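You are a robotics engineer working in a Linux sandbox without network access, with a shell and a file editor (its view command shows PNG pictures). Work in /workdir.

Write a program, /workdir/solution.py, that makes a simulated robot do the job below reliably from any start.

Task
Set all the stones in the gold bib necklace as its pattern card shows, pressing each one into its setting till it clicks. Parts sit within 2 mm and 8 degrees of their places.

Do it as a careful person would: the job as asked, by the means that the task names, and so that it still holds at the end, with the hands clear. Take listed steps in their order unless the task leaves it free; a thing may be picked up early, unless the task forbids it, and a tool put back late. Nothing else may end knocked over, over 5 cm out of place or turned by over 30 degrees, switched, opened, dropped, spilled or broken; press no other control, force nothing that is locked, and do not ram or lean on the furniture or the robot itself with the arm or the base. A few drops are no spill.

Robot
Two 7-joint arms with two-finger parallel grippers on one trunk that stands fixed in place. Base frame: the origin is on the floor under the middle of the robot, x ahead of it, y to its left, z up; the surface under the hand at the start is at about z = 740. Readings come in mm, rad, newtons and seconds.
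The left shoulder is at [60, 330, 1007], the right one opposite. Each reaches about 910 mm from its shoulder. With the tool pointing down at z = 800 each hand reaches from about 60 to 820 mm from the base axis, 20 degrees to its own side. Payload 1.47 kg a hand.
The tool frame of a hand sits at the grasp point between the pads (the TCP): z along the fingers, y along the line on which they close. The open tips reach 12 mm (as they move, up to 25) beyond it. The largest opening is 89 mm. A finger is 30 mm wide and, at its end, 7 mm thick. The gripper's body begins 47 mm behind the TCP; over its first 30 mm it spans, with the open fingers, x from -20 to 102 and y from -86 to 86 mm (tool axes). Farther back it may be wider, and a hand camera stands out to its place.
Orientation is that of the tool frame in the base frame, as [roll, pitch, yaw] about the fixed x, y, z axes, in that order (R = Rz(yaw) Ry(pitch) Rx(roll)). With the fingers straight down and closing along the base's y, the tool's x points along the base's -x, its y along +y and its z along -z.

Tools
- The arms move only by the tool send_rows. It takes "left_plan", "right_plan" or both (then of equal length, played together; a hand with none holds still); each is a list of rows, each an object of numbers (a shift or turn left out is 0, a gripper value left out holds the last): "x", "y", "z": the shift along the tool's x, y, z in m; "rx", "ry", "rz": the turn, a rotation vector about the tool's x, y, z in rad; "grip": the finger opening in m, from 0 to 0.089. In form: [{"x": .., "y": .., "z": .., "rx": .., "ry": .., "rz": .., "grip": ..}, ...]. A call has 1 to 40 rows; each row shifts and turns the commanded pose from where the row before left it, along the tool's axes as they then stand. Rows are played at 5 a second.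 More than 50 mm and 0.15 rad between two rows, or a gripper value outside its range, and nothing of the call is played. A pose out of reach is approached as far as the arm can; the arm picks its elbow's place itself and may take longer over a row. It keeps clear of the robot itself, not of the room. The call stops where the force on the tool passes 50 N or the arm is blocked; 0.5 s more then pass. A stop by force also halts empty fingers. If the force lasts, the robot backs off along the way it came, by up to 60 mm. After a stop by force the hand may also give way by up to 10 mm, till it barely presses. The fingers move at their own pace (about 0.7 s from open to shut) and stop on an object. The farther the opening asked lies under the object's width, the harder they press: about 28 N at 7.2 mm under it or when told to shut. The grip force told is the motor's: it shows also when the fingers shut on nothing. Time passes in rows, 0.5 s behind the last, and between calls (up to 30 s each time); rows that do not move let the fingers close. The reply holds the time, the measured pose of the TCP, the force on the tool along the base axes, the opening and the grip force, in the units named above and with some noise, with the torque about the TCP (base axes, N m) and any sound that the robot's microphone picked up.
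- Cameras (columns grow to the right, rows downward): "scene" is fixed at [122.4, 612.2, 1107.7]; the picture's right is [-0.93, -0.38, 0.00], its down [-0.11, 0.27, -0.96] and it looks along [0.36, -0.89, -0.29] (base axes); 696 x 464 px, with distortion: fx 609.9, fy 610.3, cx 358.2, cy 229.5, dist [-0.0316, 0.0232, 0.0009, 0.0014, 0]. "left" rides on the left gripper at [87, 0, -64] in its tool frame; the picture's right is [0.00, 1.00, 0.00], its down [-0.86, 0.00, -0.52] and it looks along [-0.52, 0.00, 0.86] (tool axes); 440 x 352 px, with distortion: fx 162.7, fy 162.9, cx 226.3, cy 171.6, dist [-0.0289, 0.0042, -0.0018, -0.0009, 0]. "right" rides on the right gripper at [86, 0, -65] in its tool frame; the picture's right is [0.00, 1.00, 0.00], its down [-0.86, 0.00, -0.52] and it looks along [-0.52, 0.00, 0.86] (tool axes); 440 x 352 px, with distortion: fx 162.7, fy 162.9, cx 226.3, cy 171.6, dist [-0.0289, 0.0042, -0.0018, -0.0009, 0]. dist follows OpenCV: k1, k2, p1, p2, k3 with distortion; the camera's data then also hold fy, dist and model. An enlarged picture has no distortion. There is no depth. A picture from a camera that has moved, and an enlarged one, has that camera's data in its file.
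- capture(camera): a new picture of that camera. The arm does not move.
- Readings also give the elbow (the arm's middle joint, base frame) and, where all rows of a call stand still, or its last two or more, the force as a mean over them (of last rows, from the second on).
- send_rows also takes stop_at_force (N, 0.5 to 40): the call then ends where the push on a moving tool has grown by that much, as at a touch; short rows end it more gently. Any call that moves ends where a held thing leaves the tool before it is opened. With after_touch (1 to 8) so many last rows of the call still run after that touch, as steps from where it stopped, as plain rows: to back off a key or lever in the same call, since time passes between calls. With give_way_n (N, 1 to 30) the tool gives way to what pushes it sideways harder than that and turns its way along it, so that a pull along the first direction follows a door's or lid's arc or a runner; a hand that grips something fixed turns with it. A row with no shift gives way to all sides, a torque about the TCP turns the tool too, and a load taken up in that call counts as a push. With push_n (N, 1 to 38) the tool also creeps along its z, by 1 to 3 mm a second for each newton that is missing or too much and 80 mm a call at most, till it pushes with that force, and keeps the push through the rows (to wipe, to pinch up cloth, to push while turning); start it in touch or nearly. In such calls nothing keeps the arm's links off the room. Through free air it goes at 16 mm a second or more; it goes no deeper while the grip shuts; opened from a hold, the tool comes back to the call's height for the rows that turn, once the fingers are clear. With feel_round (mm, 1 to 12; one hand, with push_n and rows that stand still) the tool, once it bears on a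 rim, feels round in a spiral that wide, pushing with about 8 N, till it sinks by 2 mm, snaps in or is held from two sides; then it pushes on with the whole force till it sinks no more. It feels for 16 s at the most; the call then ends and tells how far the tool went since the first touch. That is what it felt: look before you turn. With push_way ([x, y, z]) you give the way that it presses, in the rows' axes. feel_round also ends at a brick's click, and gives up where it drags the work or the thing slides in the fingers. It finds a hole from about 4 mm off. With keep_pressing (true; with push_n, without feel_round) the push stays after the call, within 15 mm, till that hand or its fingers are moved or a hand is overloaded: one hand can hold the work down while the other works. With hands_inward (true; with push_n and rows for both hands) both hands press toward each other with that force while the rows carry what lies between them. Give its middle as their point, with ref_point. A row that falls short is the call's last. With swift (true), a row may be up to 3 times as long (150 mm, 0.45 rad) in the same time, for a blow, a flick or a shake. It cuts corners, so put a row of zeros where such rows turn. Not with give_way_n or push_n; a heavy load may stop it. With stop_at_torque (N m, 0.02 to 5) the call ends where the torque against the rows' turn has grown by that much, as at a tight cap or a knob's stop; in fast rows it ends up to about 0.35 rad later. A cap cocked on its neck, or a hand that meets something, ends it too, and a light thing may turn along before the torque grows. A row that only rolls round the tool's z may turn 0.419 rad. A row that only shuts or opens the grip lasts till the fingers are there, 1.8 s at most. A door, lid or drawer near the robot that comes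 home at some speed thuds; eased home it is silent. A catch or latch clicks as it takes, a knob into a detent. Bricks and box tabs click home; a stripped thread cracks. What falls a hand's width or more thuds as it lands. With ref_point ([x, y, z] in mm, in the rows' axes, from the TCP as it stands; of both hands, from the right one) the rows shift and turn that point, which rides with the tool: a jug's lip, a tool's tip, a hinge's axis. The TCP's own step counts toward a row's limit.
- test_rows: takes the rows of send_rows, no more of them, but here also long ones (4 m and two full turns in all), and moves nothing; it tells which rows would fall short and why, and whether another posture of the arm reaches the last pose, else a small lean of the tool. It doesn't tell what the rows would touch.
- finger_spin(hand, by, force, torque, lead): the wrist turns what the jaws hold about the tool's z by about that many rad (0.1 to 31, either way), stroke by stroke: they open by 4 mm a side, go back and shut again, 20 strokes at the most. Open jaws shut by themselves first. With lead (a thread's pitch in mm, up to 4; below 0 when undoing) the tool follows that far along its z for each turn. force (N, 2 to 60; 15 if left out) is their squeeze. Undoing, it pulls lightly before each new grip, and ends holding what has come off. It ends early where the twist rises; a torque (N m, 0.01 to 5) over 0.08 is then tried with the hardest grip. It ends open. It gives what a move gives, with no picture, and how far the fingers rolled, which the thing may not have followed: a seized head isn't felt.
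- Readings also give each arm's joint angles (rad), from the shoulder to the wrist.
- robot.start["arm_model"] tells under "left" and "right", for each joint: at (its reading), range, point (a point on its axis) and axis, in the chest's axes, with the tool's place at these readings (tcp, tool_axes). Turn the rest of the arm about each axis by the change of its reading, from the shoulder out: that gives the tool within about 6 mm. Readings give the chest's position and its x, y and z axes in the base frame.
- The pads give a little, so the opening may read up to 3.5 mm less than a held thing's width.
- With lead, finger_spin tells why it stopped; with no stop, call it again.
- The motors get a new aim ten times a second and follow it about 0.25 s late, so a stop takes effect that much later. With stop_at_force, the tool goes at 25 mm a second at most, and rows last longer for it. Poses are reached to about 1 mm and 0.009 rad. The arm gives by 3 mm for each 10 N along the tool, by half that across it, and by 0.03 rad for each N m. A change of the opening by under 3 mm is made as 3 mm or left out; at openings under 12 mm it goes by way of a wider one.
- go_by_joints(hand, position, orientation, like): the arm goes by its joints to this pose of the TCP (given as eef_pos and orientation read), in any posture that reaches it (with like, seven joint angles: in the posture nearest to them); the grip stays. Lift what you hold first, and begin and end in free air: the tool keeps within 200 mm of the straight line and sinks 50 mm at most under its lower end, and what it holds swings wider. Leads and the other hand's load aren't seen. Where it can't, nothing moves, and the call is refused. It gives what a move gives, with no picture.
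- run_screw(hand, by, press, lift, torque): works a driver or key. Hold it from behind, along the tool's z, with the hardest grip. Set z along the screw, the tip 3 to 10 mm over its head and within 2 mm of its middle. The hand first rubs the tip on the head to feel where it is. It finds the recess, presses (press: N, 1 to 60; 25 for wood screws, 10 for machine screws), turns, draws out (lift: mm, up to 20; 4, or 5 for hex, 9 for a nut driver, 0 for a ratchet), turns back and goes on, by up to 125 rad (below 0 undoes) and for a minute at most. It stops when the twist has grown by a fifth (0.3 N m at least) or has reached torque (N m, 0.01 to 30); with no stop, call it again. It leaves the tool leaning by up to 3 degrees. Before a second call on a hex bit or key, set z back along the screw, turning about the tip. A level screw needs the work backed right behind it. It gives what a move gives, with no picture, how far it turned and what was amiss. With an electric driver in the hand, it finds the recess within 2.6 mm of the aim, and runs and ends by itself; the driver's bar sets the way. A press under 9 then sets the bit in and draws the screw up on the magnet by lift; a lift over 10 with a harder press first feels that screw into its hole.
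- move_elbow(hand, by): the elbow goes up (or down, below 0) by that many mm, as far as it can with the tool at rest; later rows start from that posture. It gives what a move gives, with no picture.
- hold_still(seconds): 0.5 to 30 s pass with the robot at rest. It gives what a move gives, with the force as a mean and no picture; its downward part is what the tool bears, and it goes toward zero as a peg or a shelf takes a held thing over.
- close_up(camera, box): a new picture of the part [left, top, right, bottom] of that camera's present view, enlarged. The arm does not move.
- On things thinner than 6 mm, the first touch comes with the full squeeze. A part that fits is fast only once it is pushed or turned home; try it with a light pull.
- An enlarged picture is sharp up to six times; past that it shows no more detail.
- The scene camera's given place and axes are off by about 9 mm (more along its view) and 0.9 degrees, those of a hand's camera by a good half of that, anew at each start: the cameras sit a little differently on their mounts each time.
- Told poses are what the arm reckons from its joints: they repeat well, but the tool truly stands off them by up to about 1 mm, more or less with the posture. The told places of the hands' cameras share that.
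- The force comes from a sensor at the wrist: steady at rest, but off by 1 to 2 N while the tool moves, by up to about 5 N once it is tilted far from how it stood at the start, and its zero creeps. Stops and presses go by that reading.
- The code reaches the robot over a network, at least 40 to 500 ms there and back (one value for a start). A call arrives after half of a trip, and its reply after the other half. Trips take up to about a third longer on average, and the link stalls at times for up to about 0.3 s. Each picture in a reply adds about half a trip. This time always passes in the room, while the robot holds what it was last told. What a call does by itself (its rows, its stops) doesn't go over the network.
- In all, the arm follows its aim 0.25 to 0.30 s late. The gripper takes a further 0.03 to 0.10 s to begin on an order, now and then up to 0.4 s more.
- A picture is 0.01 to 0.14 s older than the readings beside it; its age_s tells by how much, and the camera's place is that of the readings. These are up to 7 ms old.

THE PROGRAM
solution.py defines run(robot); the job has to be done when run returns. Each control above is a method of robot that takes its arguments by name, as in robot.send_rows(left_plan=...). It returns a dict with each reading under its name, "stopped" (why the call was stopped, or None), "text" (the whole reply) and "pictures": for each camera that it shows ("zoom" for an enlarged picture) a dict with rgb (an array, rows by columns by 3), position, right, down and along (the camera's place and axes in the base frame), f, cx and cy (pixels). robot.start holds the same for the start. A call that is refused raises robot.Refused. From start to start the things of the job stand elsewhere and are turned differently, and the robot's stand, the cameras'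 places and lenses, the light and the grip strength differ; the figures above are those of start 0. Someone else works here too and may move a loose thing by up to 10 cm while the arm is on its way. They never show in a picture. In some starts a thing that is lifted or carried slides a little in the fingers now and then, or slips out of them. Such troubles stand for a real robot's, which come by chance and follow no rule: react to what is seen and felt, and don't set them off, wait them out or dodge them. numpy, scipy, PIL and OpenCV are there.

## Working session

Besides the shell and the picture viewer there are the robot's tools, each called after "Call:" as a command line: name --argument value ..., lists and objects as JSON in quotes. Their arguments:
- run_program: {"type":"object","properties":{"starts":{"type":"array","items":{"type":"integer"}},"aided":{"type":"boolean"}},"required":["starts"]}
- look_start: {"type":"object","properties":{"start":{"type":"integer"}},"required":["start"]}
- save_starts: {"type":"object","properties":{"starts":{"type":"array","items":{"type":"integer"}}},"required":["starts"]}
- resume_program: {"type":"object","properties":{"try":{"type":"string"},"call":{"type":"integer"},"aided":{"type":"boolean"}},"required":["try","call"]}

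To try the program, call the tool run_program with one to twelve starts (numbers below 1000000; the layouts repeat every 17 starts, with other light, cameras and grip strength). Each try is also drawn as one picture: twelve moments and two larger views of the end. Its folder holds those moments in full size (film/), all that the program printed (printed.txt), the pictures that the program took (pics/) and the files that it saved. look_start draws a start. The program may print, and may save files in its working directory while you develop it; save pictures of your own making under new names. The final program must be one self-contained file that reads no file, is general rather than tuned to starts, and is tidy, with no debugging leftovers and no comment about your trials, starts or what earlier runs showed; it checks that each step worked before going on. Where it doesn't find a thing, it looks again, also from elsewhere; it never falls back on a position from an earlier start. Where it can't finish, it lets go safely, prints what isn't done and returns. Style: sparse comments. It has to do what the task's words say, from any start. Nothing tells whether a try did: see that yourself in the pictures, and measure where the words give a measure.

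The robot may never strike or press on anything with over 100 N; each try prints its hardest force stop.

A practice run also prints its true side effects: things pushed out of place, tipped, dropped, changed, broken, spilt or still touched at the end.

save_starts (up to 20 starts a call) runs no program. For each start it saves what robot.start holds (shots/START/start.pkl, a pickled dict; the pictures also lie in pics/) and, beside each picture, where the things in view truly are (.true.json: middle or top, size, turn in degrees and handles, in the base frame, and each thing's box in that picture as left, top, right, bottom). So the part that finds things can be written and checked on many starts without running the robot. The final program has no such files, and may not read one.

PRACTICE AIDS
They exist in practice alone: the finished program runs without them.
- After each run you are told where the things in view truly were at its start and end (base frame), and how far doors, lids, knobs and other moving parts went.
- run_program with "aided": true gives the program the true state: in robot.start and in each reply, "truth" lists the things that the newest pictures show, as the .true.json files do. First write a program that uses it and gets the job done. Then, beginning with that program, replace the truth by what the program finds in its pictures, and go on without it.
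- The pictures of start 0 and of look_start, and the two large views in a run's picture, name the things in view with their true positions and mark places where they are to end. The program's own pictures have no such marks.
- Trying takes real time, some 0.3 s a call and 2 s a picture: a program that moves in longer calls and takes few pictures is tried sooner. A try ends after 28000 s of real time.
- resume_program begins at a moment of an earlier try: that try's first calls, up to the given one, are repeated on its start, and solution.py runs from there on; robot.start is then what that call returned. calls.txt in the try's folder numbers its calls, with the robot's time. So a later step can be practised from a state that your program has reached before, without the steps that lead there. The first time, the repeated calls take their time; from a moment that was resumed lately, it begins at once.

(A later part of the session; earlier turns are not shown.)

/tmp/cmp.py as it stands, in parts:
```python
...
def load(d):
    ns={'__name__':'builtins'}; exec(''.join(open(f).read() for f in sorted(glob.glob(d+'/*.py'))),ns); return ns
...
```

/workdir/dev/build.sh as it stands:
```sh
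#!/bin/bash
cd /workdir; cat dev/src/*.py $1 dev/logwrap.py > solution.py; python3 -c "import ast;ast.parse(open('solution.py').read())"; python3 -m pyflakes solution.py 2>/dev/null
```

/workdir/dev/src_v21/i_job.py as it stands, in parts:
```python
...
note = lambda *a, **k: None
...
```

View /tmp/m.png

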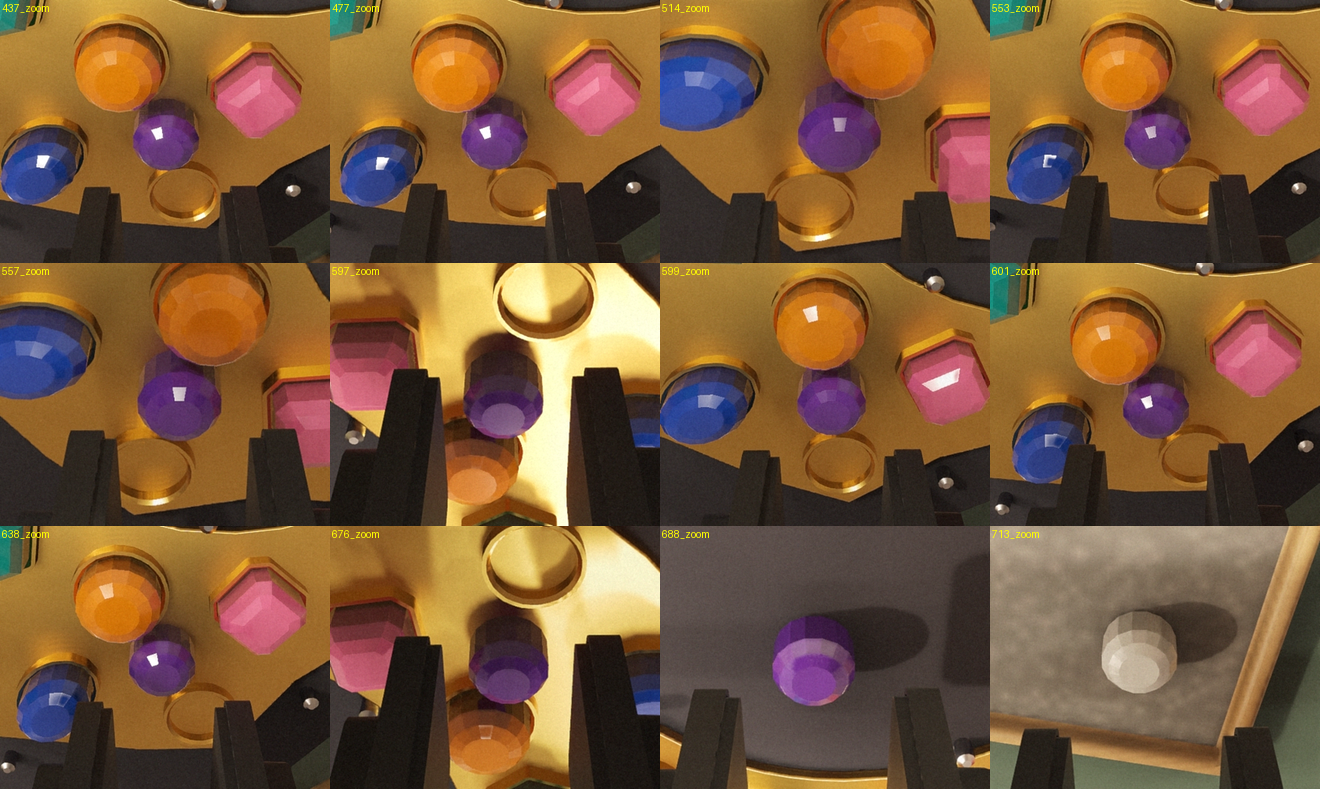

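View /tmp/m2.png

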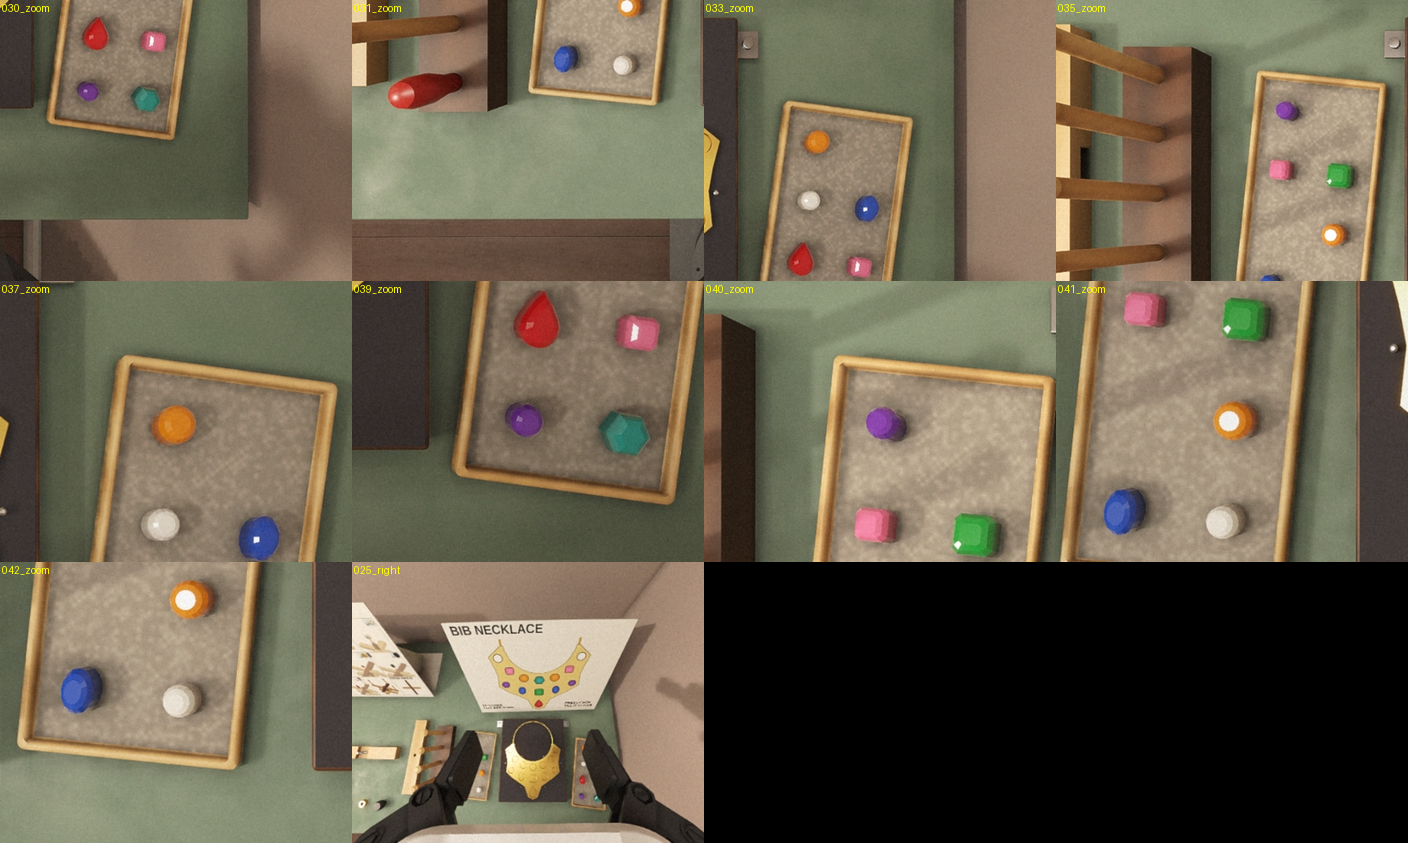

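```bash
cd /workdir; P=runs/021_start216/pics; sed -n '330,392p' runs/021_start216/calls.txt | awk '{printf "%s:%s:%s  ", $1,$2,substr($4,1,5); if(NR%12==0) print ""}'; echo; python3 - <<'EOF'
import json,glob
for f in sorted(glob.glob('/workdir/runs/021_start216/pics/*_zoom.json'),key=lambda f:int(f.split('/')[-1].split('_')[0])):
    k=int(f.split('/')[-1].split('_')[0])
    if 370<k<440:
        d=json.load(open(f)); print(k,d['position'],d['f'])
EOF
```

```text
330:552.6:send_  331:554.4:send_  332:556.2:send_  333:557.9:send_  334:559.7:send_  335:561.5:send_  336:562.4:send_  337:564.1:send_  338:564.3:close  339:569.8:send_  340:570.0:close  341:571.7:send_  
342:574.0:send_  343:576.2:send_  344:577.2:send_  345:578.3:send_  346:581.3:send_  347:582.8:send_  348:584.9:send_  349:586.1:send_  350:587.2:send_  351:590.4:send_  352:590.5:close  353:591.8:send_  
354:593.8:send_  355:594.9:send_  356:596.9:send_  357:597.0:close  358:598.8:send_  359:599.9:send_  360:602.0:send_  361:603.1:send_  362:604.0:send_  363:604.2:close  364:605.7:send_  365:607.3:send_  
366:609.3:send_  367:611.0:send_  368:612.7:send_  369:614.4:send_  370:616.0:send_  371:616.9:send_  372:618.6:send_  373:618.7:close  374:622.2:send_  375:622.3:close  376:623.9:send_  377:626.2:send_  
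378:628.1:send_  379:629.0:send_  380:630.1:send_  381:632.6:send_  382:633.8:send_  383:634.7:send_  384:638.1:send_  385:638.2:close  386:638.7:close  387:639.0:close  388:639.4:close  389:639.8:close  
390:643.8:send_  391:643.9:close  392:645.3:send_  
381 [677.8, -175.3, 947.2] 285.7
383 [689.2, -59.4, 853.6] 951.7
396 [774.8, -198.7, 878.0] 887.7
401 [701.3, -116.9, 877.6] 867.3
408 [716.3, -119.3, 878.0] 946.0
418 [678.8, -174.9, 947.4] 285.7
420 [628.3, -294.5, 862.2] 876.8
431 [632.2, -172.7, 1119.5] 539.8
432 [632.4, -172.7, 1119.5] 540.8
433 [632.4, -172.7, 1119.4] 541.2
434 [632.4, -172.7, 1119.4] 542.3
435 [632.4, -172.7, 1119.4] 555.9
437 [692.1, -173.4, 878.2] 719.8
```

```bash
cd /workdir; cat > dev/seq.py <<'EOF'
"""Prints the pictures of a run with the camera's place, to see the story of a final build."""
import json,glob,sys
run=sys.argv[1]; lo,hi=(int(sys.argv[2]),int(sys.argv[3])) if len(sys.argv)>2 else (0,99999)
out=[]
for f in sorted(glob.glob(run+'/pics/*_zoom.json'),key=lambda f:int(f.split('/')[-1].split('_')[0])):
    k=int(f.split('/')[-1].split('_')[0]); d=json.load(open(f)); p=d['position']
    if lo<=k<=hi:
        t='S' if p[2]>1000 else 'T' if 935<p[2]<960 and d['f']<320 else f"({p[0]:.0f},{p[1]:.0f},{p[2]:.0f})"
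        if t=='S' and out and out[-1].endswith('S'): out[-1]+='S'; continue
        out.append(f'{k}{t}')
print(' '.join(out))
EOF
python3 dev/seq.py runs/021_start223
```

```text
8(675,-177,982) 10(675,-177,912) 12(634,-219,913) 15(634,-219,982) 20(634,-136,983) 22(634,-135,912) 28SSSSSSSS 41(567,-292,844) 56(764,-128,878) 62(701,-139,878) 69(715,-130,877) 82T 85(721,-15,877) 93(677,-175,878) 100(692,-176,877) 113T 115(532,-63,853) 129(778,-174,878) 135(684,-136,878) 146(699,-137,878) 157T 159(663,-288,845) 173(778,-171,878) 178(683,-213,877) 189(698,-212,878) 201T 203(611,-252,862) 217(779,-170,877) 222(638,-174,878) 233(654,-175,878) 245T 247(635,-63,853) 260(778,-174,877) 265(737,-115,878) 275(736,-117,877) 290T 292(779,-175,878) 297(738,-116,878) 308(753,-117,878) 320T 323(615,-290,845) 335(776,-173,878) 341(730,-238,878) 351(746,-238,878) 364T 366(782,-381,892) 379(774,-187,878) 384(713,-158,877) 393(714,-158,877) 408T 410(773,-195,877) 415(713,-158,878) 426(728,-162,878) 436T 438(670,1,878) 446(713,-196,878) 452(728,-193,878) 462T 464(612,-267,861) 477(774,-154,878) 482(700,-90,878) 489T 491(776,-162,878) 497(701,-91,878) 506(700,-91,878) 520T 522(775,-161,878) 528(701,-90,878) 537(701,-90,878) 547(718,-88,878) 557T 559(667,-62,854) 571(776,-193,878) 576(694,-262,878) 586(694,-261,878) 600T 602(777,-164,878) 607(699,-233,878) 618(713,-229,877) 626T 628(620,0,877) 635(766,-85,878) 645(780,-83,878) 657T 661(741,-288,862) 673(778,-186,878) 678(760,-266,878) 689(774,-272,878)
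```

```bash
cd /workdir; dev/build.sh; cat dev/logwrap.py; cat dev/story.py; cat dev/x4.py
```

```text
import pickle as _pk, traceback as _tb, time as _tm
np.set_printoptions(suppress=True, precision=2, linewidth=250)
_NOTES = []
class _Log:
    def __init__(s, robot):
        s._r = robot; s.start = robot.start; s.Refused = robot.Refused; s.log = [('start:', {}, robot.start)]; s.tag = ''; s.clock = 0
    def __getattr__(s, name):
        def call(**kw):
            o = getattr(s._r, name)(**kw)
            s.log.append((name + ':' + s.tag, kw, o)); s.clock = o.get('clock', s.clock)
            st = o.get('stopped')
            if st and "row's line" not in st: note('STOP', name, st[:200])
            if o.get('heard'): note('HEARD', o['heard'])
            if name == 'go_by_joints': note('swivel', np.array(o['right_joint angles']) - kw['like'], np.array(o['right_eef_pos']) - kw['position'], o['right_elbow'])
            return o
        return call
def note(*a, view=None, cut=None, pose=None):
    f = lambda x: f'{x:.3f}' if isinstance(x, float) else str(x)
    line = f'[{len(_R.log) - 1} {_R.clock:.0f}s] ' + ' '.join(f(x) for x in a)
    _NOTES.append(dict(call=len(_R.log) - 1, a=a, cut=cut and cut.name, pose=pose and (pose.pos, pose.rot), cam=view and (view.pose.pos, view.pose.rot, view.tool.pos, view.tool.rot)))
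    open('notes.txt', 'a').write(line + '\n')
_run = run
def run(robot):
    global _R
    _R = r = _Log(robot)
    try:
        _run(r)
    except Exception:
        print(_tb.format_exc()[-1500:])
    finally:
        for n, kw, o in r.log:
            for p in o.get('pictures', {}).values():
                p['png'] = cv2.imencode('.png', p.pop('rgb'))[1]
        _pk.dump(r.log, open('log.pkl', 'wb')); _pk.dump(_NOTES, open('notes.pkl', 'wb'))
        E = np.array([o['right_elbow'] for _, _, o in r.log if 'right_elbow' in o])
        print('calls', len(r.log), 'clock', r.clock, 'elbow y', E[:, 1].min(), E[:, 1].max(), 'cpu', round(_tm.process_time()))
import sys,glob,pickle,numpy as np
for run in sorted(glob.glob(f'runs/{sys.argv[1]}_*')):
    N=pickle.load(open(run+'/notes.pkl','rb')); S={}; idx=None; last=None
    for n in N:
        a=n['a']
        if a[0]=='calibrated': O=a[1]
        if a[0]=='close': last=a
        if a[0]=='inspect': idx=a[1]; cur=f'({last[3][0]-O[0]:.0f},{last[3][1]-O[1]:.0f},{last[3][2]:.0f} t{last[5]:.0f} s{last[2]:.2f})' 
        if a[0]=='inspect' and a[2]<0.3 and idx in S: S[idx].append('?')
        if a[0]=='LAID': S[a[1]]=[f'{a[2]} @{n["call"]}:']
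        if a[0]=='STOP' and 'held thing' in a[2]: S.setdefault(idx,[]).append(f'SLIP@{n["call"]}')
        if idx in S:
            if a[0]=='picked': S[idx].append(cur+(f'X{a[2][2]:.0f}' if a[3]>4.5 else 'MISS' if not a[7] or a[3]<-10 else f'roll{a[6]:.0f}' if a[6] else 'F' if a[5] else 'r'))
            if a[0]=='pressed': S[idx].append('SET' if a[2] else 'noclick')
    print(run)
    for i,s in S.items(): print('  ',i,' '.join(s[:9]),*(['...',len(s),s[-1]] if len(s)>9 else []))


def _grab(job, index, heading, lean, along, clear, roll):
    s = job.loose[index]; w = s.span(heading + np.pi / 2)[0]
    z = s.foot[2] + (clear + (15 + along * np.sign(lean)) * np.sin(abs(lean)) if lean else 3.)
    g = Grasp(np.r_[at_height(s.foot, z) - attitude(heading, lean) @ [along, 0, TIP], heading, lean], w, w + 8, 5., roll, False)
    job.travel(g.above(), g.opening)
    hold = job.pick(index, g)
    if index not in job.loose: job.loose[index] = s
    if hold: job.relay(index, g, hold)

def _see(job, index):
    job.failed = [np.zeros(5)]
    s = job.loose[index]
    job.travel(np.r_[at_height(s.foot, 830) - [20, 0, 0], 0, 0], 50)
    ok = job.inspect(index, 28)
    job.failed = []; job.shunned = []
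    if not ok:
        del job.loose[index]; job.survey()
    return job.loose[index]

def _work(job):
    job.park_left(); job.find_bib(); job.read_pattern(); job.survey()
    job.room.include(job.loose.values())
    job.arm.linkage.elbow_limit = min(job.arm.linkage.elbow_limit, job.room.right + 150)
    for index in (2, 4):
        g = job.approach(index); g.final = False; job.relay(index, g, job.pick(index, g))
        stories = []; used = 0
        while used < 26:
            s = _see(job, index); used += 1
            axis = bearing(s.pose.rot[:, 2])
            if s.upside_down or not s.on_board:
                story = []; job.failed = []; job.shunned = []
                for k in range(8):
                    if index not in job.loose: job.survey()
                    g = job.approach(index)
                    if not g: story.append('?'); continue
                    s = job.loose[index]
                    if s.upright and s.on_board: story.append('OK'); break
                    h = job.pick(index, g); used += 1
                    story.append(f't{s.pose.tilt / DEG:.0f}' + ('R' if g.roll else 'r') + ('' if h else 'X'))
                    if h and not job.relay(index, g, h): del job.loose[index]; story.append('slip')
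                if index not in job.loose: job.survey()
                stories.append(' '.join(story))
            elif s.tumbled:
                heading = wrap(axis + np.pi)
                if abs(abs(heading) - 1.4) < 0.5: _grab(job, index, heading, -20 * DEG, 4, 1.3, 62 * DEG)
                else: _grab(job, index, wrap(axis, np.pi), 0., 0, 0, 0.)
            else:
                heading = wrap(s.holds()[0][0] + np.pi / 2, np.pi)
                _grab(job, index, heading, -30 * DEG, 8, 1.3, 88 * DEG)
        print(LAYOUT[index][0].name, ' | '.join(stories))
        job.set_stone(index)
    job.todo = [i for i in job.todo if i in (2, 4)]
Job.work = _work
```

Call:
run_program --starts '[216,223,202]'

```text
start 216: the program ran to its end; ended at 866 s after 531 calls; force stops 0; side effects: none; picture: runs/022_start216/film.png
truly, at the start (base frame, mm): teardrop stone middle [595.0, -341.0, 750.0], turned -98.0 degrees; square stone middle [666.0, -9.0, 750.0], turned -96.0 degrees; hexagon stone middle [539.0, -383.0, 750.0], turned -98.0 degrees; oval stone middle [571.0, 51.0, 750.0], turned -96.0 degrees; oval stone middle [638.0, -397.0, 750.0], turned -98.0 degrees; round stone middle [616.0, -4.0, 750.0], turned -96.0 degrees; round stone middle [694.0, -354.0, 750.0], turned -98.0 degrees; round stone middle [546.0, -334.0, 750.0], turned -98.0 degrees; round stone middle [720.0, 36.0, 750.0], turned -96.0 degrees; square stone middle [671.0, 41.0, 750.0], turned -96.0 degrees; square stone middle [589.0, -390.0, 750.0], turned -98.0 degrees; round stone middle [645.0, -347.0, 750.0], turned -98.0 degrees; round stone middle [566.0, 1.0, 750.0], turned -96.0 degrees; stone tray middle [617.0, -369.0, 744.0], turned -98.0 degrees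; winding handle middle [554.0, 135.0, 778.0], turned -90.0 degrees; yarn peg middle [602.0, 135.0, 801.0], turned -90.0 degrees
truly, at the end (base frame, mm): teardrop stone middle [565.0, -170.0, 769.0], turned -92.0 degrees; square stone middle [604.0, -172.0, 769.0], turned -92.0 degrees; hexagon stone middle [638.0, -173.0, 769.0], turned -92.0 degrees; oval stone middle [609.0, -210.0, 769.0], turned -92.0 degrees; oval stone middle [612.0, -134.0, 769.0], turned -92.0 degrees; round stone middle [644.0, -206.0, 769.0], turned 88.0 degrees; round stone middle [646.0, -141.0, 769.0], turned -91.0 degrees; round stone middle [632.0, -102.0, 769.0], turned -91.0 degrees; round stone middle [626.0, -244.0, 769.0], turned -92.0 degrees; square stone middle [666.0, -115.0, 769.0], turned -92.0 degrees; square stone middle [661.0, -233.0, 769.0], turned -92.0 degrees; round stone middle [688.0, -252.0, 769.0], turned -92.0 degrees; round stone middle [694.0, -99.0, 769.0], turned -91.0 degrees; bib necklace middle [667.0, -174.0, 763.0], turned -92.0 degrees; stone tray middle [643.0, 19.0, 744.0], turned -96.0 degrees; stone tray middle [617.0, -369.0, 744.0], turned -98.0 degrees
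All stones are set.
calls 532 clock 866.3 elbow y -337.0 -148.0 cpu 90

start 223: the program ran to its end; ended at 1030 s after 724 calls; force stops 2, the hardest at 50 N; side effects: none; picture: runs/022_start223/film.png
truly, at the start (base frame, mm): teardrop stone middle [614.0, -344.0, 750.0], turned -87.0 degrees; square stone middle [633.0, -15.0, 750.0], turned -90.0 degrees; hexagon stone middle [566.0, -396.0, 750.0], turned -87.0 degrees; oval stone middle [534.0, 36.0, 750.0], turned -90.0 degrees; oval stone middle [666.0, -392.0, 750.0], turned -87.0 degrees; round stone middle [583.0, -15.0, 750.0], turned -90.0 degrees; round stone middle [714.0, -340.0, 750.0], turned -87.0 degrees; round stone middle [564.0, -346.0, 750.0], turned -87.0 degrees; round stone middle [684.0, 35.0, 750.0], turned -90.0 degrees; square stone middle [634.0, 35.0, 750.0], turned -90.0 degrees; square stone middle [616.0, -394.0, 750.0], turned -87.0 degrees; round stone middle [664.0, -342.0, 750.0], turned -87.0 degrees; round stone middle [533.0, -14.0, 750.0], turned -90.0 degrees; winding handle middle [554.0, 135.0, 778.0], turned -90.0 degrees; yarn peg middle [602.0, 135.0, 801.0], turned -90.0 degrees; yarn peg middle [650.0, 135.0, 801.0], turned -90.0 degrees
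truly, at the end (base frame, mm): teardrop stone middle [565.0, -170.0, 769.0], turned -92.0 degrees; square stone middle [604.0, -172.0, 769.0], turned -93.0 degrees; hexagon stone middle [638.0, -173.0, 769.0], turned -92.0 degrees; oval stone middle [612.0, -134.0, 769.0], turned -92.0 degrees; oval stone middle [609.0, -210.0, 769.0], turned -87.0 degrees; round stone middle [643.0, -205.0, 769.0], turned -93.0 degrees; round stone middle [645.0, -141.0, 769.0], turned -92.0 degrees; round stone middle [631.0, -101.0, 769.0], turned -92.0 degrees; round stone middle [626.0, -244.0, 769.0], turned -93.0 degrees; square stone middle [665.0, -115.0, 769.0], turned -92.0 degrees; square stone middle [661.0, -233.0, 769.0], turned -92.0 degrees; round stone middle [688.0, -251.0, 769.0], turned -93.0 degrees; round stone middle [693.0, -98.0, 769.0], turned -87.0 degrees; bib necklace middle [666.0, -174.0, 763.0], turned -92.0 degrees; stone tray middle [610.0, 11.0, 744.0], turned -90.0 degrees; stone tray middle [642.0, -368.0, 744.0], turned -87.0 degrees
All stones are set.
calls 725 clock 1030.3 elbow y -334.1 -161.1 cpu 54

start 202: the program ran to its end; ended at 672 s after 454 calls; force stops 0; side effects: none; picture: runs/022_start202/film.png
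truly, at the start (base frame, mm): teardrop stone middle [351.0, -348.0, 750.0], turned -96.0 degrees; square stone middle [439.0, -5.0, 750.0], turned -91.0 degrees; hexagon stone middle [296.0, -392.0, 750.0], turned -96.0 degrees; oval stone middle [340.0, 48.0, 750.0], turned -91.0 degrees; oval stone middle [396.0, -402.0, 750.0], turned -96.0 degrees; round stone middle [389.0, -4.0, 750.0], turned -91.0 degrees; round stone middle [451.0, -358.0, 750.0], turned -96.0 degrees; round stone middle [301.0, -342.0, 750.0], turned -96.0 degrees; round stone middle [490.0, 44.0, 750.0], turned -91.0 degrees; square stone middle [440.0, 45.0, 750.0], turned -91.0 degrees; square stone middle [346.0, -397.0, 750.0], turned -96.0 degrees; round stone middle [401.0, -353.0, 750.0], turned -96.0 degrees; round stone middle [339.0, -2.0, 750.0], turned -91.0 degrees; yarn peg middle [450.0, 135.0, 801.0], turned -90.0 degrees; yarn peg middle [498.0, 135.0, 801.0], turned -90.0 degrees; yarn peg middle [402.0, 135.0, 801.0], turned -90.0 degrees
truly, at the end (base frame, mm): teardrop stone middle [367.0, -171.0, 769.0], turned -92.0 degrees; square stone middle [405.0, -172.0, 769.0], turned -92.0 degrees; hexagon stone middle [439.0, -173.0, 769.0], turned -91.0 degrees; oval stone middle [413.0, -135.0, 769.0], turned -91.0 degrees; oval stone middle [411.0, -210.0, 769.0], turned -92.0 degrees; round stone middle [445.0, -206.0, 769.0], turned -94.0 degrees; round stone middle [447.0, -142.0, 769.0], turned -87.0 degrees; round stone middle [432.0, -102.0, 769.0], turned -92.0 degrees; round stone middle [428.0, -245.0, 769.0], turned -92.0 degrees; square stone middle [466.0, -115.0, 769.0], turned -91.0 degrees; square stone middle [463.0, -233.0, 769.0], turned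 -92.0 degrees; round stone middle [490.0, -251.0, 769.0], turned -92.0 degrees; round stone middle [494.0, -98.0, 769.0], turned -91.0 degrees; bib necklace middle [468.0, -174.0, 763.0], turned -92.0 degrees; stone tray middle [416.0, 21.0, 744.0], turned -91.0 degrees; stone tray middle [375.0, -375.0, 744.0], turned -96.0 degrees
All stones are set.
calls 455 clock 672.3 elbow y -336.1 -178.0 cpu 56
```

```bash
cd /workdir; cp dev/final_b.py solution.py; grep -c "note(" solution.py; grep -vE "  load|swivel|track|close |floor|HEARD" runs/022_start223/notes.txt | cut -c1-190 | head -260
```

```text
0
[3 9s] bib 0.93109363 [ 719.5 -176.7  763. ]
[18 29s] calibrated [ 721.17 -175.08  763.  ] -0.002 [ 2.07 -1.57  1.96 -0.   -0.01 -0.  ] 296 [-0.6  -0.47  0.35] [ 86.18   0.09 -64.42]
[20 36s] card [173.08 -30.14 -23.  ] -5.022
[29 43s] survey 4 {1: ([635.0, -14.0, 744.0], 0.56), 0: ([568.0, -395.0, 744.0], 0.49), 6: ([618.0, -393.0, 744.0], 0.51), 3: ([668.0, -391.0, 744.0], 0.43), 8: ([585.0, -14.0, 744.0], 0.43)
[31 70s] inspect 0 0.617 0.064
[36 77s] picked [ 92.6 -25. ] [0.46 0.16 0.9 ] 0.147 [ 9.95 -0.48 29.77] False 0.000 True 0.000 2.242
[39 84s] set down [ 691.5 -171.3  792. ] True
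[43 90s] inspect 0 0.680 0.081
[46 94s] picked [32.1  0. ] [0.25 0.24 0.4 ] 0.147 [-0.39  0.05 28.4 ] True 0.000 True 0.000 3.500
[48 96s] in hand 0.494 [-0.04  0.14 -0.  ] -0.229 0.501 -0.096 0.813
[48 96s] setting 0 0.585 [-0.24  0.34 -0.  ]
[51 101s] landed [0.56 0.18 0.5 ]
[54 103s] inspect 0 0.651 0.330
[61 114s] pressed 0 True
[67 122s] inspect 1 0.591 0.087
[72 130s] picked [-0.5  0. ] [-0.1  -0.55  1.3 ] -0.000 [ 0.03 -0.51 29.3 ] True 0.000 True 0.000 3.500
[74 133s] in hand 0.503 [-0.33  0.1   0.  ] -0.360 0.529 0.417 0.304
[74 133s] setting 1 0.611 [-0.08 -0.01 -0.  ]
[77 137s] landed [-0.18 -0.09 -0.5 ]
[80 140s] inspect 1 0.570 0.344
[87 151s] pressed 1 True
[93 160s] inspect 2 0.456 0.225
[98 167s] picked [-90.24 -15.  ] [ 0.27 -0.07  1.37] 0.400 [ 8.98  0.31 29.38] False 0.000 True 0.000 3.388
[101 174s] set down [ 693.8 -173.6  790.7] True
[105 180s] inspect 2 0.460 0.141
[108 184s] picked [-0.72  0.  ] [-0.23 -0.44 -0.7 ] -0.100 [ 0.17 -0.45 27.3 ] True 0.000 True 0.000 3.500
[110 186s] in hand 0.384 [ 0.03  0.1  -0.  ] 0.059 0.431 0.913 0.322
[110 186s] setting 2 0.550 [-0.06 -0.12 -0.  ]
[113 190s] STOP send_rows stopped in row 4 (right hand): the force on the tool passed its limit at 50 N (the readings are from after the stop); the commanded pose is now the measured one
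[113 190s] landed [-0.52  0.08  1.5 ]
[115 192s] landed [-0.12  0.28  1.3 ]
[117 194s] landed [-0.22 -0.12  1.5 ]
[119 196s] in hand 0.388 [ 0.05  0.11 -0.  ] 0.026 0.444 0.928 0.394
[119 196s] setting 2 0.542 [-0.   -0.27 -0.  ]
[122 200s] landed [0.11 0.15 1.6 ]
[126 207s] set down [ 693.4 -175.3  787.5] True
[132 213s] inspect 2 0.445 0.141
[135 218s] picked [-0.41  0.  ] [-0.63 -0.73  0.  ] -0.100 [ 0.62 -0.69 28.  ] True 0.000 True 0.000 3.500
[137 219s] in hand 0.389 [-0.19  0.02  0.  ] 0.148 0.464 1.039 0.516
[137 219s] setting 2 0.522 [-0.47  0.09 -0.  ]
[140 224s] landed [-0.09  0.74  0.7 ]
[142 227s] landed [-0.19  0.14  0.7 ]
[144 229s] landed [-0.29  0.24  0.7 ]
[147 231s] inspect 2 0.525 0.178
[153 241s] pressed 2 True
[159 250s] inspect 3 0.454 0.048
[164 257s] picked [ 92.8 -20. ] [-0.02 -0.05  1.58] 0.400 [ 9.85  0.03 29.94] False 0.000 True 0.000 2.806
[167 264s] set down [ 693.3 -173.6  791.7] True
[171 269s] inspect 3 0.464 0.044
[174 274s] picked [2.13 0.  ] [-0.1  0.2 -0.3] -0.100 [ 0.1   0.16 27.7 ] True 0.000 True 0.000 3.500
[176 276s] in hand 0.352 [-0.29  0.07 -0.  ] 0.215 0.413 1.001 0.376
[176 276s] setting 3 0.546 [ 0.06  0.11 -0.  ]
[179 280s] landed [-0.56 -0.33  0.7 ]
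[181 283s] landed [ 0.04 -0.13  1.1 ]
[183 285s] landed [ 0.04 -0.23  1.2 ]
[185 286s] in hand 0.332 [-1.06  0.14 -0.  ] 3.622 0.380 1.135 0.861
[185 286s] setting 3 0.540 [ 0.31 -0.56 -0.  ]
[188 291s] landed [-0.95  0.12  1.  ]
[190 293s] landed [-0.55  0.32  1.  ]
[192 295s] landed [-0.35  0.02  1.3 ]
[195 301s] set down [ 693.8 -175.1  787.6] True
[201 307s] inspect 3 0.472 0.092
[204 312s] picked [3.86 0.  ] [ 0.02  0.31 -0.7 ] -0.100 [-0.04  0.21 27.3 ] True 0.000 True 0.000 3.500
[206 314s] in hand 0.341 [-0.07  0.08  0.  ] -0.203 0.404 0.990 0.772
[206 314s] setting 3 0.547 [-0.16 -0.28 -0.  ]
[209 318s] landed [0.42 0.02 1.4 ]
[211 321s] landed [ 0.12 -0.28  1.4 ]
[213 323s] landed [ 0.62 -0.28  1.4 ]
[215 324s] in hand 0.343 [-0.15  0.08  0.  ] -0.015 0.403 1.206 0.735
[215 324s] setting 3 0.564 [ 0.05  0.11 -0.  ]
[218 329s] landed [-0.01  0.12  1.5 ]
[220 332s] landed [0.49 0.32 1.4 ]
[222 334s] landed [-0.41  0.02  1.3 ]
[225 340s] set down [ 694.1 -174.8  787.1] True
[231 346s] inspect 3 0.469 0.057
[234 350s] picked [0.52 0.  ] [ 0.25 -0.07 -0.4 ] -0.100 [-0.14 -0.17 27.6 ] True 0.000 True 0.000 3.500
[236 352s] in hand 0.315 [-0.56  0.07  0.  ] 0.197 0.391 1.441 0.670
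[236 352s] setting 3 0.528 [-0.09  0.12 -0.  ]
[239 357s] STOP send_rows stopped in row 5 (right hand): the force on the tool passed its limit at 50 N (the readings are from after the stop); the commanded pose is now the measured one
[239 357s] landed [0.44 0.36 1.1 ]
[241 359s] landed [ 0.04 -0.14  1.2 ]
[243 362s] landed [0.34 0.06 1.  ]
[246 364s] inspect 3 0.542 0.305
[253 375s] pressed 3 True
[259 384s] inspect 4 0.564 0.040
[264 391s] picked [ 92.6 -10. ] [0.67 0.17 1.38] -0.050 [ 8.49 -0.57 28.87] False 0.000 True 0.000 3.984
[267 398s] set down [ 693.3 -177.7  790.1] True
[271 403s] inspect 4 0.539 0.080
[274 408s] picked [2.41 0.  ] [-0.08  0.62 -0.3 ] 0.000 [ 0.05  0.61 27.7 ] True 0.000 True 0.000 3.500
[276 410s] in hand 0.431 [-0.99  0.07  0.  ] 0.212 0.438 -0.074 0.622
[276 410s] setting 4 0.527 [ 0.08  0.16 -0.  ]
[279 414s] landed [-0.36  0.15  1.  ]
[281 417s] landed [-0.36  0.05  0.8 ]
[283 419s] landed [0.24 0.35 1.  ]
[286 421s] inspect 4 0.548 0.088
[293 432s] pressed 4 True
[299 442s] inspect 5 0.582 0.368
[304 449s] picked [-90.69 -15.  ] [ 0.31 -0.11  1.97] -0.100 [ 9.13  0.36 29.96] False 0.000 True 0.000 3.388
[307 456s] set down [ 692.1 -174.1  791.1] True
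[311 461s] inspect 5 0.546 0.380
[314 466s] picked [-0.72  0.  ] [ 0.47 -0.4   0.1 ] -0.100 [-0.47 -0.3  28.1 ] True 0.000 True 0.000 3.500
[316 467s] in hand 0.504 [-0.89  0.07  0.  ] 0.153 0.518 0.832 0.499
[316 467s] setting 5 0.606 [-0.23 -0.11 -0.  ]
[319 472s] landed [0.7  0.06 1.  ]
[321 475s] landed [ 0.3  -0.14  0.8 ]
[323 478s] landed [ 0.4  -0.14  1.  ]
[326 480s] inspect 5 0.559 0.393
[334 492s] pressed 5 True
[340 502s] inspect 6 0.505 0.215
[345 509s] picked [ 92.31 -25.  ] [0.4  0.33 1.5 ] -0.100 [10.08 -0.31 30.38] False 0.000 True 0.000 2.242
[348 516s] set down [ 692.5 -171.7  794. ] True
[352 522s] inspect 6 0.564 0.187
[355 526s] picked [1.68 0.  ] [-0.21 -0.72  0.1 ] -0.100 [ 0.23 -0.7  28.1 ] True 0.000 True 0.000 3.500
[357 528s] in hand 0.516 [-0.66  0.08  0.  ] -0.490 0.557 0.787 0.232
[357 528s] setting 6 0.601 [-0.02  0.02 -0.  ]
[360 532s] landed [ 0.58 -0.3   1.5 ]
[362 535s] landed [-0.22  0.2   0.8 ]
[364 538s] landed [0.28 0.3  1.  ]
[367 540s] inspect 6 0.573 0.242
[375 553s] pressed 6 True
[381 562s] inspect 7 0.520 0.240
[386 569s] picked [-31.15  10.  ] [0.11 0.8  1.68] 0.165 [-8.51  0.71 29.15] False 0.000 True 0.000 3.984
[389 575s] set down [ 696.2 -177.4  790.6] True
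[393 579s] inspect 7 0.530 0.219
[396 584s] picked [-8.98  0.  ] [ 0.54  0.27 -0.3 ] 0.165 [-0.44  0.25 27.7 ] True 0.000 True 0.000 3.500
[398 585s] in hand 0.316 [ 2.1   0.17 -0.  ] -0.514 0.419 -1.849 0.083
[401 591s] set down [ 693.5 -175.9  790.2] True
[407 597s] inspect 7 0.553 0.216
[410 602s] picked [-11.35   0.  ] [ 0.3  -0.56 -0.2 ] 0.165 [-0.46 -0.48 27.8 ] True 0.000 True 0.000 3.500
[412 604s] in hand 0.395 [-0.48  0.09 -0.  ] -0.054 0.416 0.481 0.083
[412 604s] setting 7 0.555 [-0.49  0.02 -0.  ]
[415 608s] landed [-0.18  0.46  1.3 ]
[417 611s] landed [-0.38  0.56  1.2 ]
[419 613s] landed [-0.18  0.56  1.1 ]
[421 614s] in hand 0.399 [-0.47  0.06  0.  ] -0.312 0.416 0.509 0.121
[421 614s] setting 7 0.556 [ 0.49  0.14 -0.  ]
[424 619s] landed [-0.75  0.55  1.2 ]
[426 621s] landed [-0.25  0.75  1.2 ]
[428 624s] landed [-0.35 -0.35  1.4 ]
[431 629s] set down [ 693.8 -175.6  787.6] True
[437 635s] inspect 7 0.527 0.222
[440 640s] picked [-11.38   0.  ] [-0.38 -0.16 -0.5 ] -0.235 [ 0.29 -0.22 27.5 ] True 0.000 True 0.000 3.500
[442 642s] in hand 0.409 [-0.27  0.08  0.  ] -0.161 0.418 0.337 0.334
[442 642s] setting 7 0.560 [-0.31  0.05 -0.  ]
[445 647s] landed [0.78 0.07 1.3 ]
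[447 649s] landed [-0.02  0.67  1.5 ]
[449 652s] landed [ 0.38 -0.13  1.4 ]
[451 653s] in hand 0.408 [-0.25  0.08  0.  ] 0.015 0.423 0.421 0.310
[451 653s] setting 7 0.562 [ 0.05  0.02 -0.  ]
[454 658s] landed [0.24 0.44 1.5 ]
[456 660s] landed [ 0.24 -1.06  1.5 ]
[458 663s] landed [0.44 0.34 1.6 ]
[461 668s] set down [ 693.4 -174.5  787.8] True
[467 675s] inspect 7 0.525 0.222
[470 680s] picked [-10.92   0.  ] [ 0.35 -0.04  0.1 ] 0.165 [-0.38  0.05 28.1 ] True 0.000 True 0.000 3.500
[472 681s] in hand 0.422 [-0.05  0.07  0.  ] -0.168 0.434 0.365 0.061
[472 681s] setting 7 0.557 [-0.18 -0.12 -0.  ]
[475 686s] landed [-0.71  0.6   1.  ]
[477 689s] landed [ 0.79 -0.2   1.4 ]
[479 691s] landed [-0.71  0.7   1.1 ]
[481 692s] in hand 0.422 [-0.03  0.1   0.  ] -0.009 0.433 0.381 0.169
[481 692s] setting 7 0.544 [-0.19  0.3  -0.  ]
[484 697s] landed [-0.4   0.47  0.9 ]
[486 700s] landed [-0.5   0.27  0.9 ]
[488 702s] landed [-0.4   0.67  0.7 ]
[491 704s] inspect 7 0.531 0.235
[497 714s] pressed 7 True
[503 721s] inspect 8 0.537 0.166
[508 729s] picked [11.08  0.  ] [-0.02  0.09  1.3 ] -0.235 [ 0.    0.05 29.3 ] True 0.000 True 0.000 3.500
[510 732s] in hand 0.298 [-1.02  0.1   0.  ] -0.043 0.402 1.476 0.516
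[510 732s] setting 8 0.527 [-0.26  0.05 -0.  ]
[513 736s] landed [-0.99 -0.42 -0.2 ]
[516 738s] inspect 8 0.491 0.139
[522 748s] pressed 8 True
[528 757s] inspect 9 0.500 0.101
[533 764s] picked [ 58.99 -10.  ] [-0.59  0.5   1.68] -0.093 [ 8.59  0.66 29.16] False 0.000 True 0.000 3.984
[536 771s] set down [ 691.8 -177.7  790.5] True
[540 775s] inspect 9 0.492 0.067
[543 780s] picked [13.8  0. ] [0.26 0.22 0.  ] -0.093 [-0.3  0.2 28. ] True 0.000 True 0.000 3.500
[545 782s] in hand 0.349 [-0.54  0.06 -0.  ] -0.148 0.400 1.148 0.954
[545 782s] setting 9 0.561 [-0.23 -0.06 -0.  ]
[548 786s] landed [-0.69  0.26  0.9 ]
[550 789s] landed [-0.19  0.76  1.  ]
[552 791s] landed [-0.19  0.56  0.9 ]
[555 793s] inspect 9 0.509 0.183
[560 802s] pressed 9 True
[566 811s] inspect 10 0.462 0.220
[571 818s] picked [-79.25 -20.  ] [-0.41  0.13  2.18] -0.093 [10.07 -0.26 30.49] False 0.000 True 0.000 2.806
[574 825s] set down [ 693.2 -177.2  791.7] True
[578 830s] inspect 10 0.481 0.127
[581 835s] picked [-12.18   0.  ] [-0.19  0.29  0.4 ] -0.093 [ 0.16  0.26 28.4 ] True 0.000 True 0.000 3.500
[583 837s] in hand 0.398 [-0.31  0.1  -0.  ] -0.045 0.422 0.758 0.127
[583 837s] setting 10 0.572 [-0.38 -0.04 -0.  ]
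[586 841s] landed [0.29 0.17 0.5 ]
[589 844s] inspect 10 0.522 0.286
[593 850s] pressed 10 True
[599 857s] inspect 11 0.501 0.114
[604 865s] picked [10.43  0.  ] [ 0.26 -0.64  1.1 ] -0.093 [-0.08 -0.66 29.1 ] True 0.000 True 0.000 3.500
[606 867s] in hand 0.438 [-0.49  0.11  0.  ] 0.275 0.451 0.517 0.656
[606 867s] setting 11 0.589 [-0.2  -0.18 -0.  ]
[609 872s] landed [0.91 0.16 0.1 ]
[612 875s] inspect 11 0.461 0.204
[619 887s] pressed 11 True
[627 898s] inspect 12 0.540 0.076
[629 902s] inspect 12 0.515 0.050
[634 909s] picked [ 58.56 -10.  ] [ 0.27 -0.07  1.78] -0.093 [ 8.56 -0.3  29.27] False 0.000 True 0.000 3.984
[637 915s] set down [ 687.1 -177.7  790.4] True
[641 919s] inspect 12 0.507 0.071
[644 923s] picked [35.82  0.  ] [-0.1  -0.05 -0.6 ] -0.093 [ 0.11  0.06 27.4 ] True 0.000 True 0.000 3.500
[646 925s] in hand 0.445 [-0.11  0.12  0.  ] 0.106 0.466 0.587 0.348
[646 925s] setting 12 0.569 [-0.01 -0.13 -0.  ]
[649 930s] landed [0.13 0.57 1.4 ]
[651 932s] landed [0.03 0.07 1.5 ]
[653 935s] landed [0.43 0.07 1.5 ]
[655 936s] in hand 0.436 [-0.1   0.11  0.  ] 0.079 0.458 0.603 0.228
[655 936s] setting 12 0.579 [ 1.14  0.38 -0.  ]
[658 941s] landed [0.2 0.1 1.3]
[660 943s] landed [0.6 0.1 1.4]
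[662 946s] landed [ 0.1 -0.1  1.5]
[665 952s] set down [ 689.6 -174.9  787.4] True
[671 959s] inspect 12 0.499 0.167
[674 964s] picked [-14.99   0.  ] [-0.13  0.05 -0.3 ] -0.093 [ 0.14  0.12 27.7 ] True 0.000 True 0.000 3.500
[676 965s] in hand 0.452 [-0.06  0.14 -0.  ] 0.258 0.456 0.305 0.135
[676 965s] setting 12 0.569 [-0.32 -0.24 -0.  ]
[679 970s] landed [0.18 0.22 1.2 ]
[681 973s] landed [0.48 0.02 1.3 ]
[683 976s] landed [ 0.18 -0.08  1.1 ]
[685 977s] in hand 0.450 [-0.04  0.12 -0.  ] 0.075 0.453 0.175 0.333
[685 977s] setting 12 0.573 [ 1.2 -0.4 -0. ]
[688 982s] landed [0.11 0.33 1.1 ]
[690 984s] landed [ 0.01 -0.67  0.8 ]
[692 987s] landed [0.01 0.53 1.  ]
[695 993s] set down [ 691.  -175.5  787.5] True
[701 999s] inspect 12 0.518 0.164
[704 1003s] picked [-14.84   0.  ] [-0.25  0.13  0.3 ] -0.093 [ 0.22  0.17 28.3 ] True 0.000 True 0.000 3.500
[706 1005s] in hand 0.423 [-0.78  0.04  0.  ] -0.078 0.434 0.366 0.544
[706 1005s] setting 12 0.586 [-0.16 -0.01 -0.  ]
[709 1010s] landed [0.09 0.62 0.6 ]
[711 1013s] landed [-0.11  0.22  0.5 ]
[714 1015s] inspect 12 0.486 0.208
[720 1025s] pressed 12 True
```

```bash
cd /workdir; cat > dev/t28.py <<'EOF'
import glob,pickle,sys,numpy as np
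np.set_printoptions(suppress=True,precision=1,linewidth=250)
for run in sorted(sum((glob.glob(f'/workdir/runs/{p}_*') for p in sys.argv[1:]),[])):
    N=pickle.load(open(run+'/notes.pkl','rb')); out=[]; stops=0
    for n in N:
        a=n['a']
        if a[0]=='calibrated': off=a[5]; own=a[6]; bib=a[1]
        if a[0]=='picked': direct=a[4][2]>28.75
        if a[0]=='setting': out.append(f"|{a[1]}{'d' if direct else ''}:")
        if a[0]=='landed': out.append(f'{a[1][2]:.1f}')
        if a[0]=='STOP' and '50 N' in a[2]: out.append('!')
    print(run.split('/')[-1],bib[:2],'off',off,' '.join(out).replace(': ',':'))
EOF
python3 dev/t28.py 012 022 019
```

```text
012_start100 [ 519.9 -173.8] off [-0.6 -0.8 -0. ] |0:-0.6 |1:-0.6 |2:1.2 -0.3 |3:-0.6 |4:-0.3 |5:-0.3 |6:-0.6 |7:0.0 |8:-0.5 |9:-0.5 |10:-0.4 |11:1.4 -0.6 |12:-0.4
012_start101 [ 770.6 -225.1] off [1.1 0.2 0.5] |0:1.3 -0.5 |1:-0.4 |2:-0.2 |3:-0.3 |4:-0.4 |5:-0.1 |6:-0.8 |7:-0.5 |8:-0.6 |9d:-0.8 |10:-0.4 |11:-0.2 |12:-0.6
012_start102 [ 520.3 -175.6] off [-0.1 -0.9  0.4] |0:-0.2 |0:-0.0 |1:-0.3 |2:1.5 -0.5 |3:-0.9 |4:1.1 0.0 |5:0.1 |6:-0.4 |7:1.1 -0.3 |8:1.4 -0.3 |9:-0.6 |10:1.5 -0.7 |11:-0.3 |12:-0.4
012_start103 [ 718.8 -174.7] off [ 0.9 -0.1 -0.1] |1:0.7 -0.4 |2:-0.4 |3:-0.5 |4:-0.6 |5:-0.7 |6:-0.5 |7:-0.5 |8:0.4 |9:-0.5 |10:-0.3 |11:-0.4 |12:-0.5 |0:-0.5
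012_start104 [ 720.  -174.3] off [ 0.8  0.8 -0. ] |0:-0.6 |1:-0.5 |2:-0.4 |3:-0.6 |4:-0.5 |5:-0.7 |6:-0.4 |7:-0.6 |8:-0.5 |9:0.3 |10:-0.6 |11:-0.6 |12:-0.6
012_start105 [ 620.  -274.3] off [ 0.3 -1.  -0.9] |0:-0.4 |1:-0.7 |2:-0.3 |3:-0.5 |4:-0.6 |5:-0.5 |6:-0.5 |7:-0.2 |8:-0.5 |9:-0.6 |10:-0.6 |11:0.7 -0.9 |12:-0.6
012_start106 [ 719.6 -176. ] off [-1.2  0.1  0.4] |0:-0.5 |1:-0.6 |2:-0.6 |3:-0.3 |4:-0.4 |5d:-0.5 |6:-0.5 |7:-0.5 |7:-0.1 |8:-0.5 |9:-0.7 |10:-0.5 |11:-0.7 |12:-0.7
012_start107 [ 720.  -175.5] off [-0.7  0.7  0.3] |0:0.6 -0.5 |1:-0.4 |2:-0.6 |3:-0.3 |4d:-0.4 |5:-0.2 |6:-0.4 |7:-0.3 |8:-0.7 |9:-0.7 |10:-1.0 |11:-1.0 |12:-0.6
012_start108 [ 720.3 -274.7] off [ 0.7 -0.4 -0.3] |0:-0.5 |1:-0.4 |2:-0.4 |3:-0.6 |4:-0.2 |5:-0.7 |6:-0.6 |7:0.7 -0.6 |8:-0.4 |9:-0.6 |10:-0.6 |11:-0.3 |12:-0.7
012_start109 [ 720.  -274.2] off [-0.1 -0.7  0. ] |0:0.4 |1d:-0.3 |2:-0.4 |3:-0.4 |4:-0.7 |5:-0.4 |6:-0.5 |7:-0.4 |8d:-0.7 |9:0.4 |10:-0.2 |11:-0.5 |12:-0.3
012_start110 [ 619.4 -175.5] off [-0.7 -0.6  0.3] |0:-0.4 |1:-0.3 |2:-0.6 |3:-0.5 |4:-0.6 |5:-0.8 |6:-0.8 |7:-0.6 |8:-0.6 |9:-0.4 |10:-0.6 |11:-0.7 |12:-0.6
012_start111 [ 670.1 -223.6] off [ 0.2 -1.   0.3] |0:-0.4 |1:-0.5 |2:-0.4 |3:-0.6 |4:-0.4 |5:-0.6 |6:-0.5 |7:-0.4 |8:-0.6 |9:-0.6 |10:-0.7 |11:-0.1 |12:-0.7
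019_start139 [ 618.9 -275.2] off [-0.  -1.   0.1] |2:-0.2 |4:1.4 -0.4
019_start144 [ 619.8 -174.9] off [-0.8  0.4  0.9] |2:-0.4 ! ! ! |4:-0.3
019_start147 [ 669.9 -174.1] off [-0.3 -0.7 -0.9] |2:-0.1 ! |4:-0.5
019_start150 [ 670.  -274.9] off [-0.7 -0.  -0.3] |2:-0.4 |4:-0.4
019_start163 [ 669.2 -174.3] off [-0.3  0.6 -0.1] |2:0.0 |4:-0.5
019_start37 [ 620.8 -275.5] off [-0.   0.8 -0.5] |2:-0.4 |4:-0.5
022_start202 [ 520.4 -174.9] off [0.2 0.7 0.1] |0:-0.5 |1:-0.4 |2:-0.5 |3:-0.1 |4:-0.2 |5:-0.2 |6:-0.6 |7:0.7 -0.4 |8:-0.6 |9:-0.4 |10:-0.5 |11:-0.4 |12:-0.0
022_start216 [ 719.5 -175.3] off [-0.   1.   0.4] |0:-0.4 |1:-0.3 |2:-0.4 |3:-0.5 |4:-0.2 |5:-0.4 |6:-0.4 |7:-0.5 |8:1.4 -0.4 |9:-0.3 |10:-0.3 |11:-0.6 |12:-0.5
022_start223 [ 721.2 -175.1] off [-0.6 -0.5  0.4] |0:0.5 |1d:-0.5 |2:! 1.5 1.3 1.5 |2:1.6 |2:0.7 0.7 0.7 |3:0.7 1.1 1.2 |3:1.0 1.0 1.3 |3:1.4 1.4 1.4 |3:1.5 1.4 1.3 |3:! 1.1 1.2 1.0 |4:1.0 0.8 1.0 |5:1.0 0.8 1.0 |6:1.5 0.8 1.0 |7:1.3 1.2 1.1 |7:1.2 1.2 1.4 |7:1.3 1.5 1.4 |7:1.5 1.5 1.6 |7:1.0 1.4 1.1 |7:0.9 0.9 0.7 |8d:-0.2 |9:0.9 1.0 0.9 |10:0.5 |11d:0.1 |12:1.4 1.5 1.5 |12:1.3 1.4 1.5 |12:1.2 1.3 1.1 |12:1.1 0.8 1.0 |12:0.6 0.5
```

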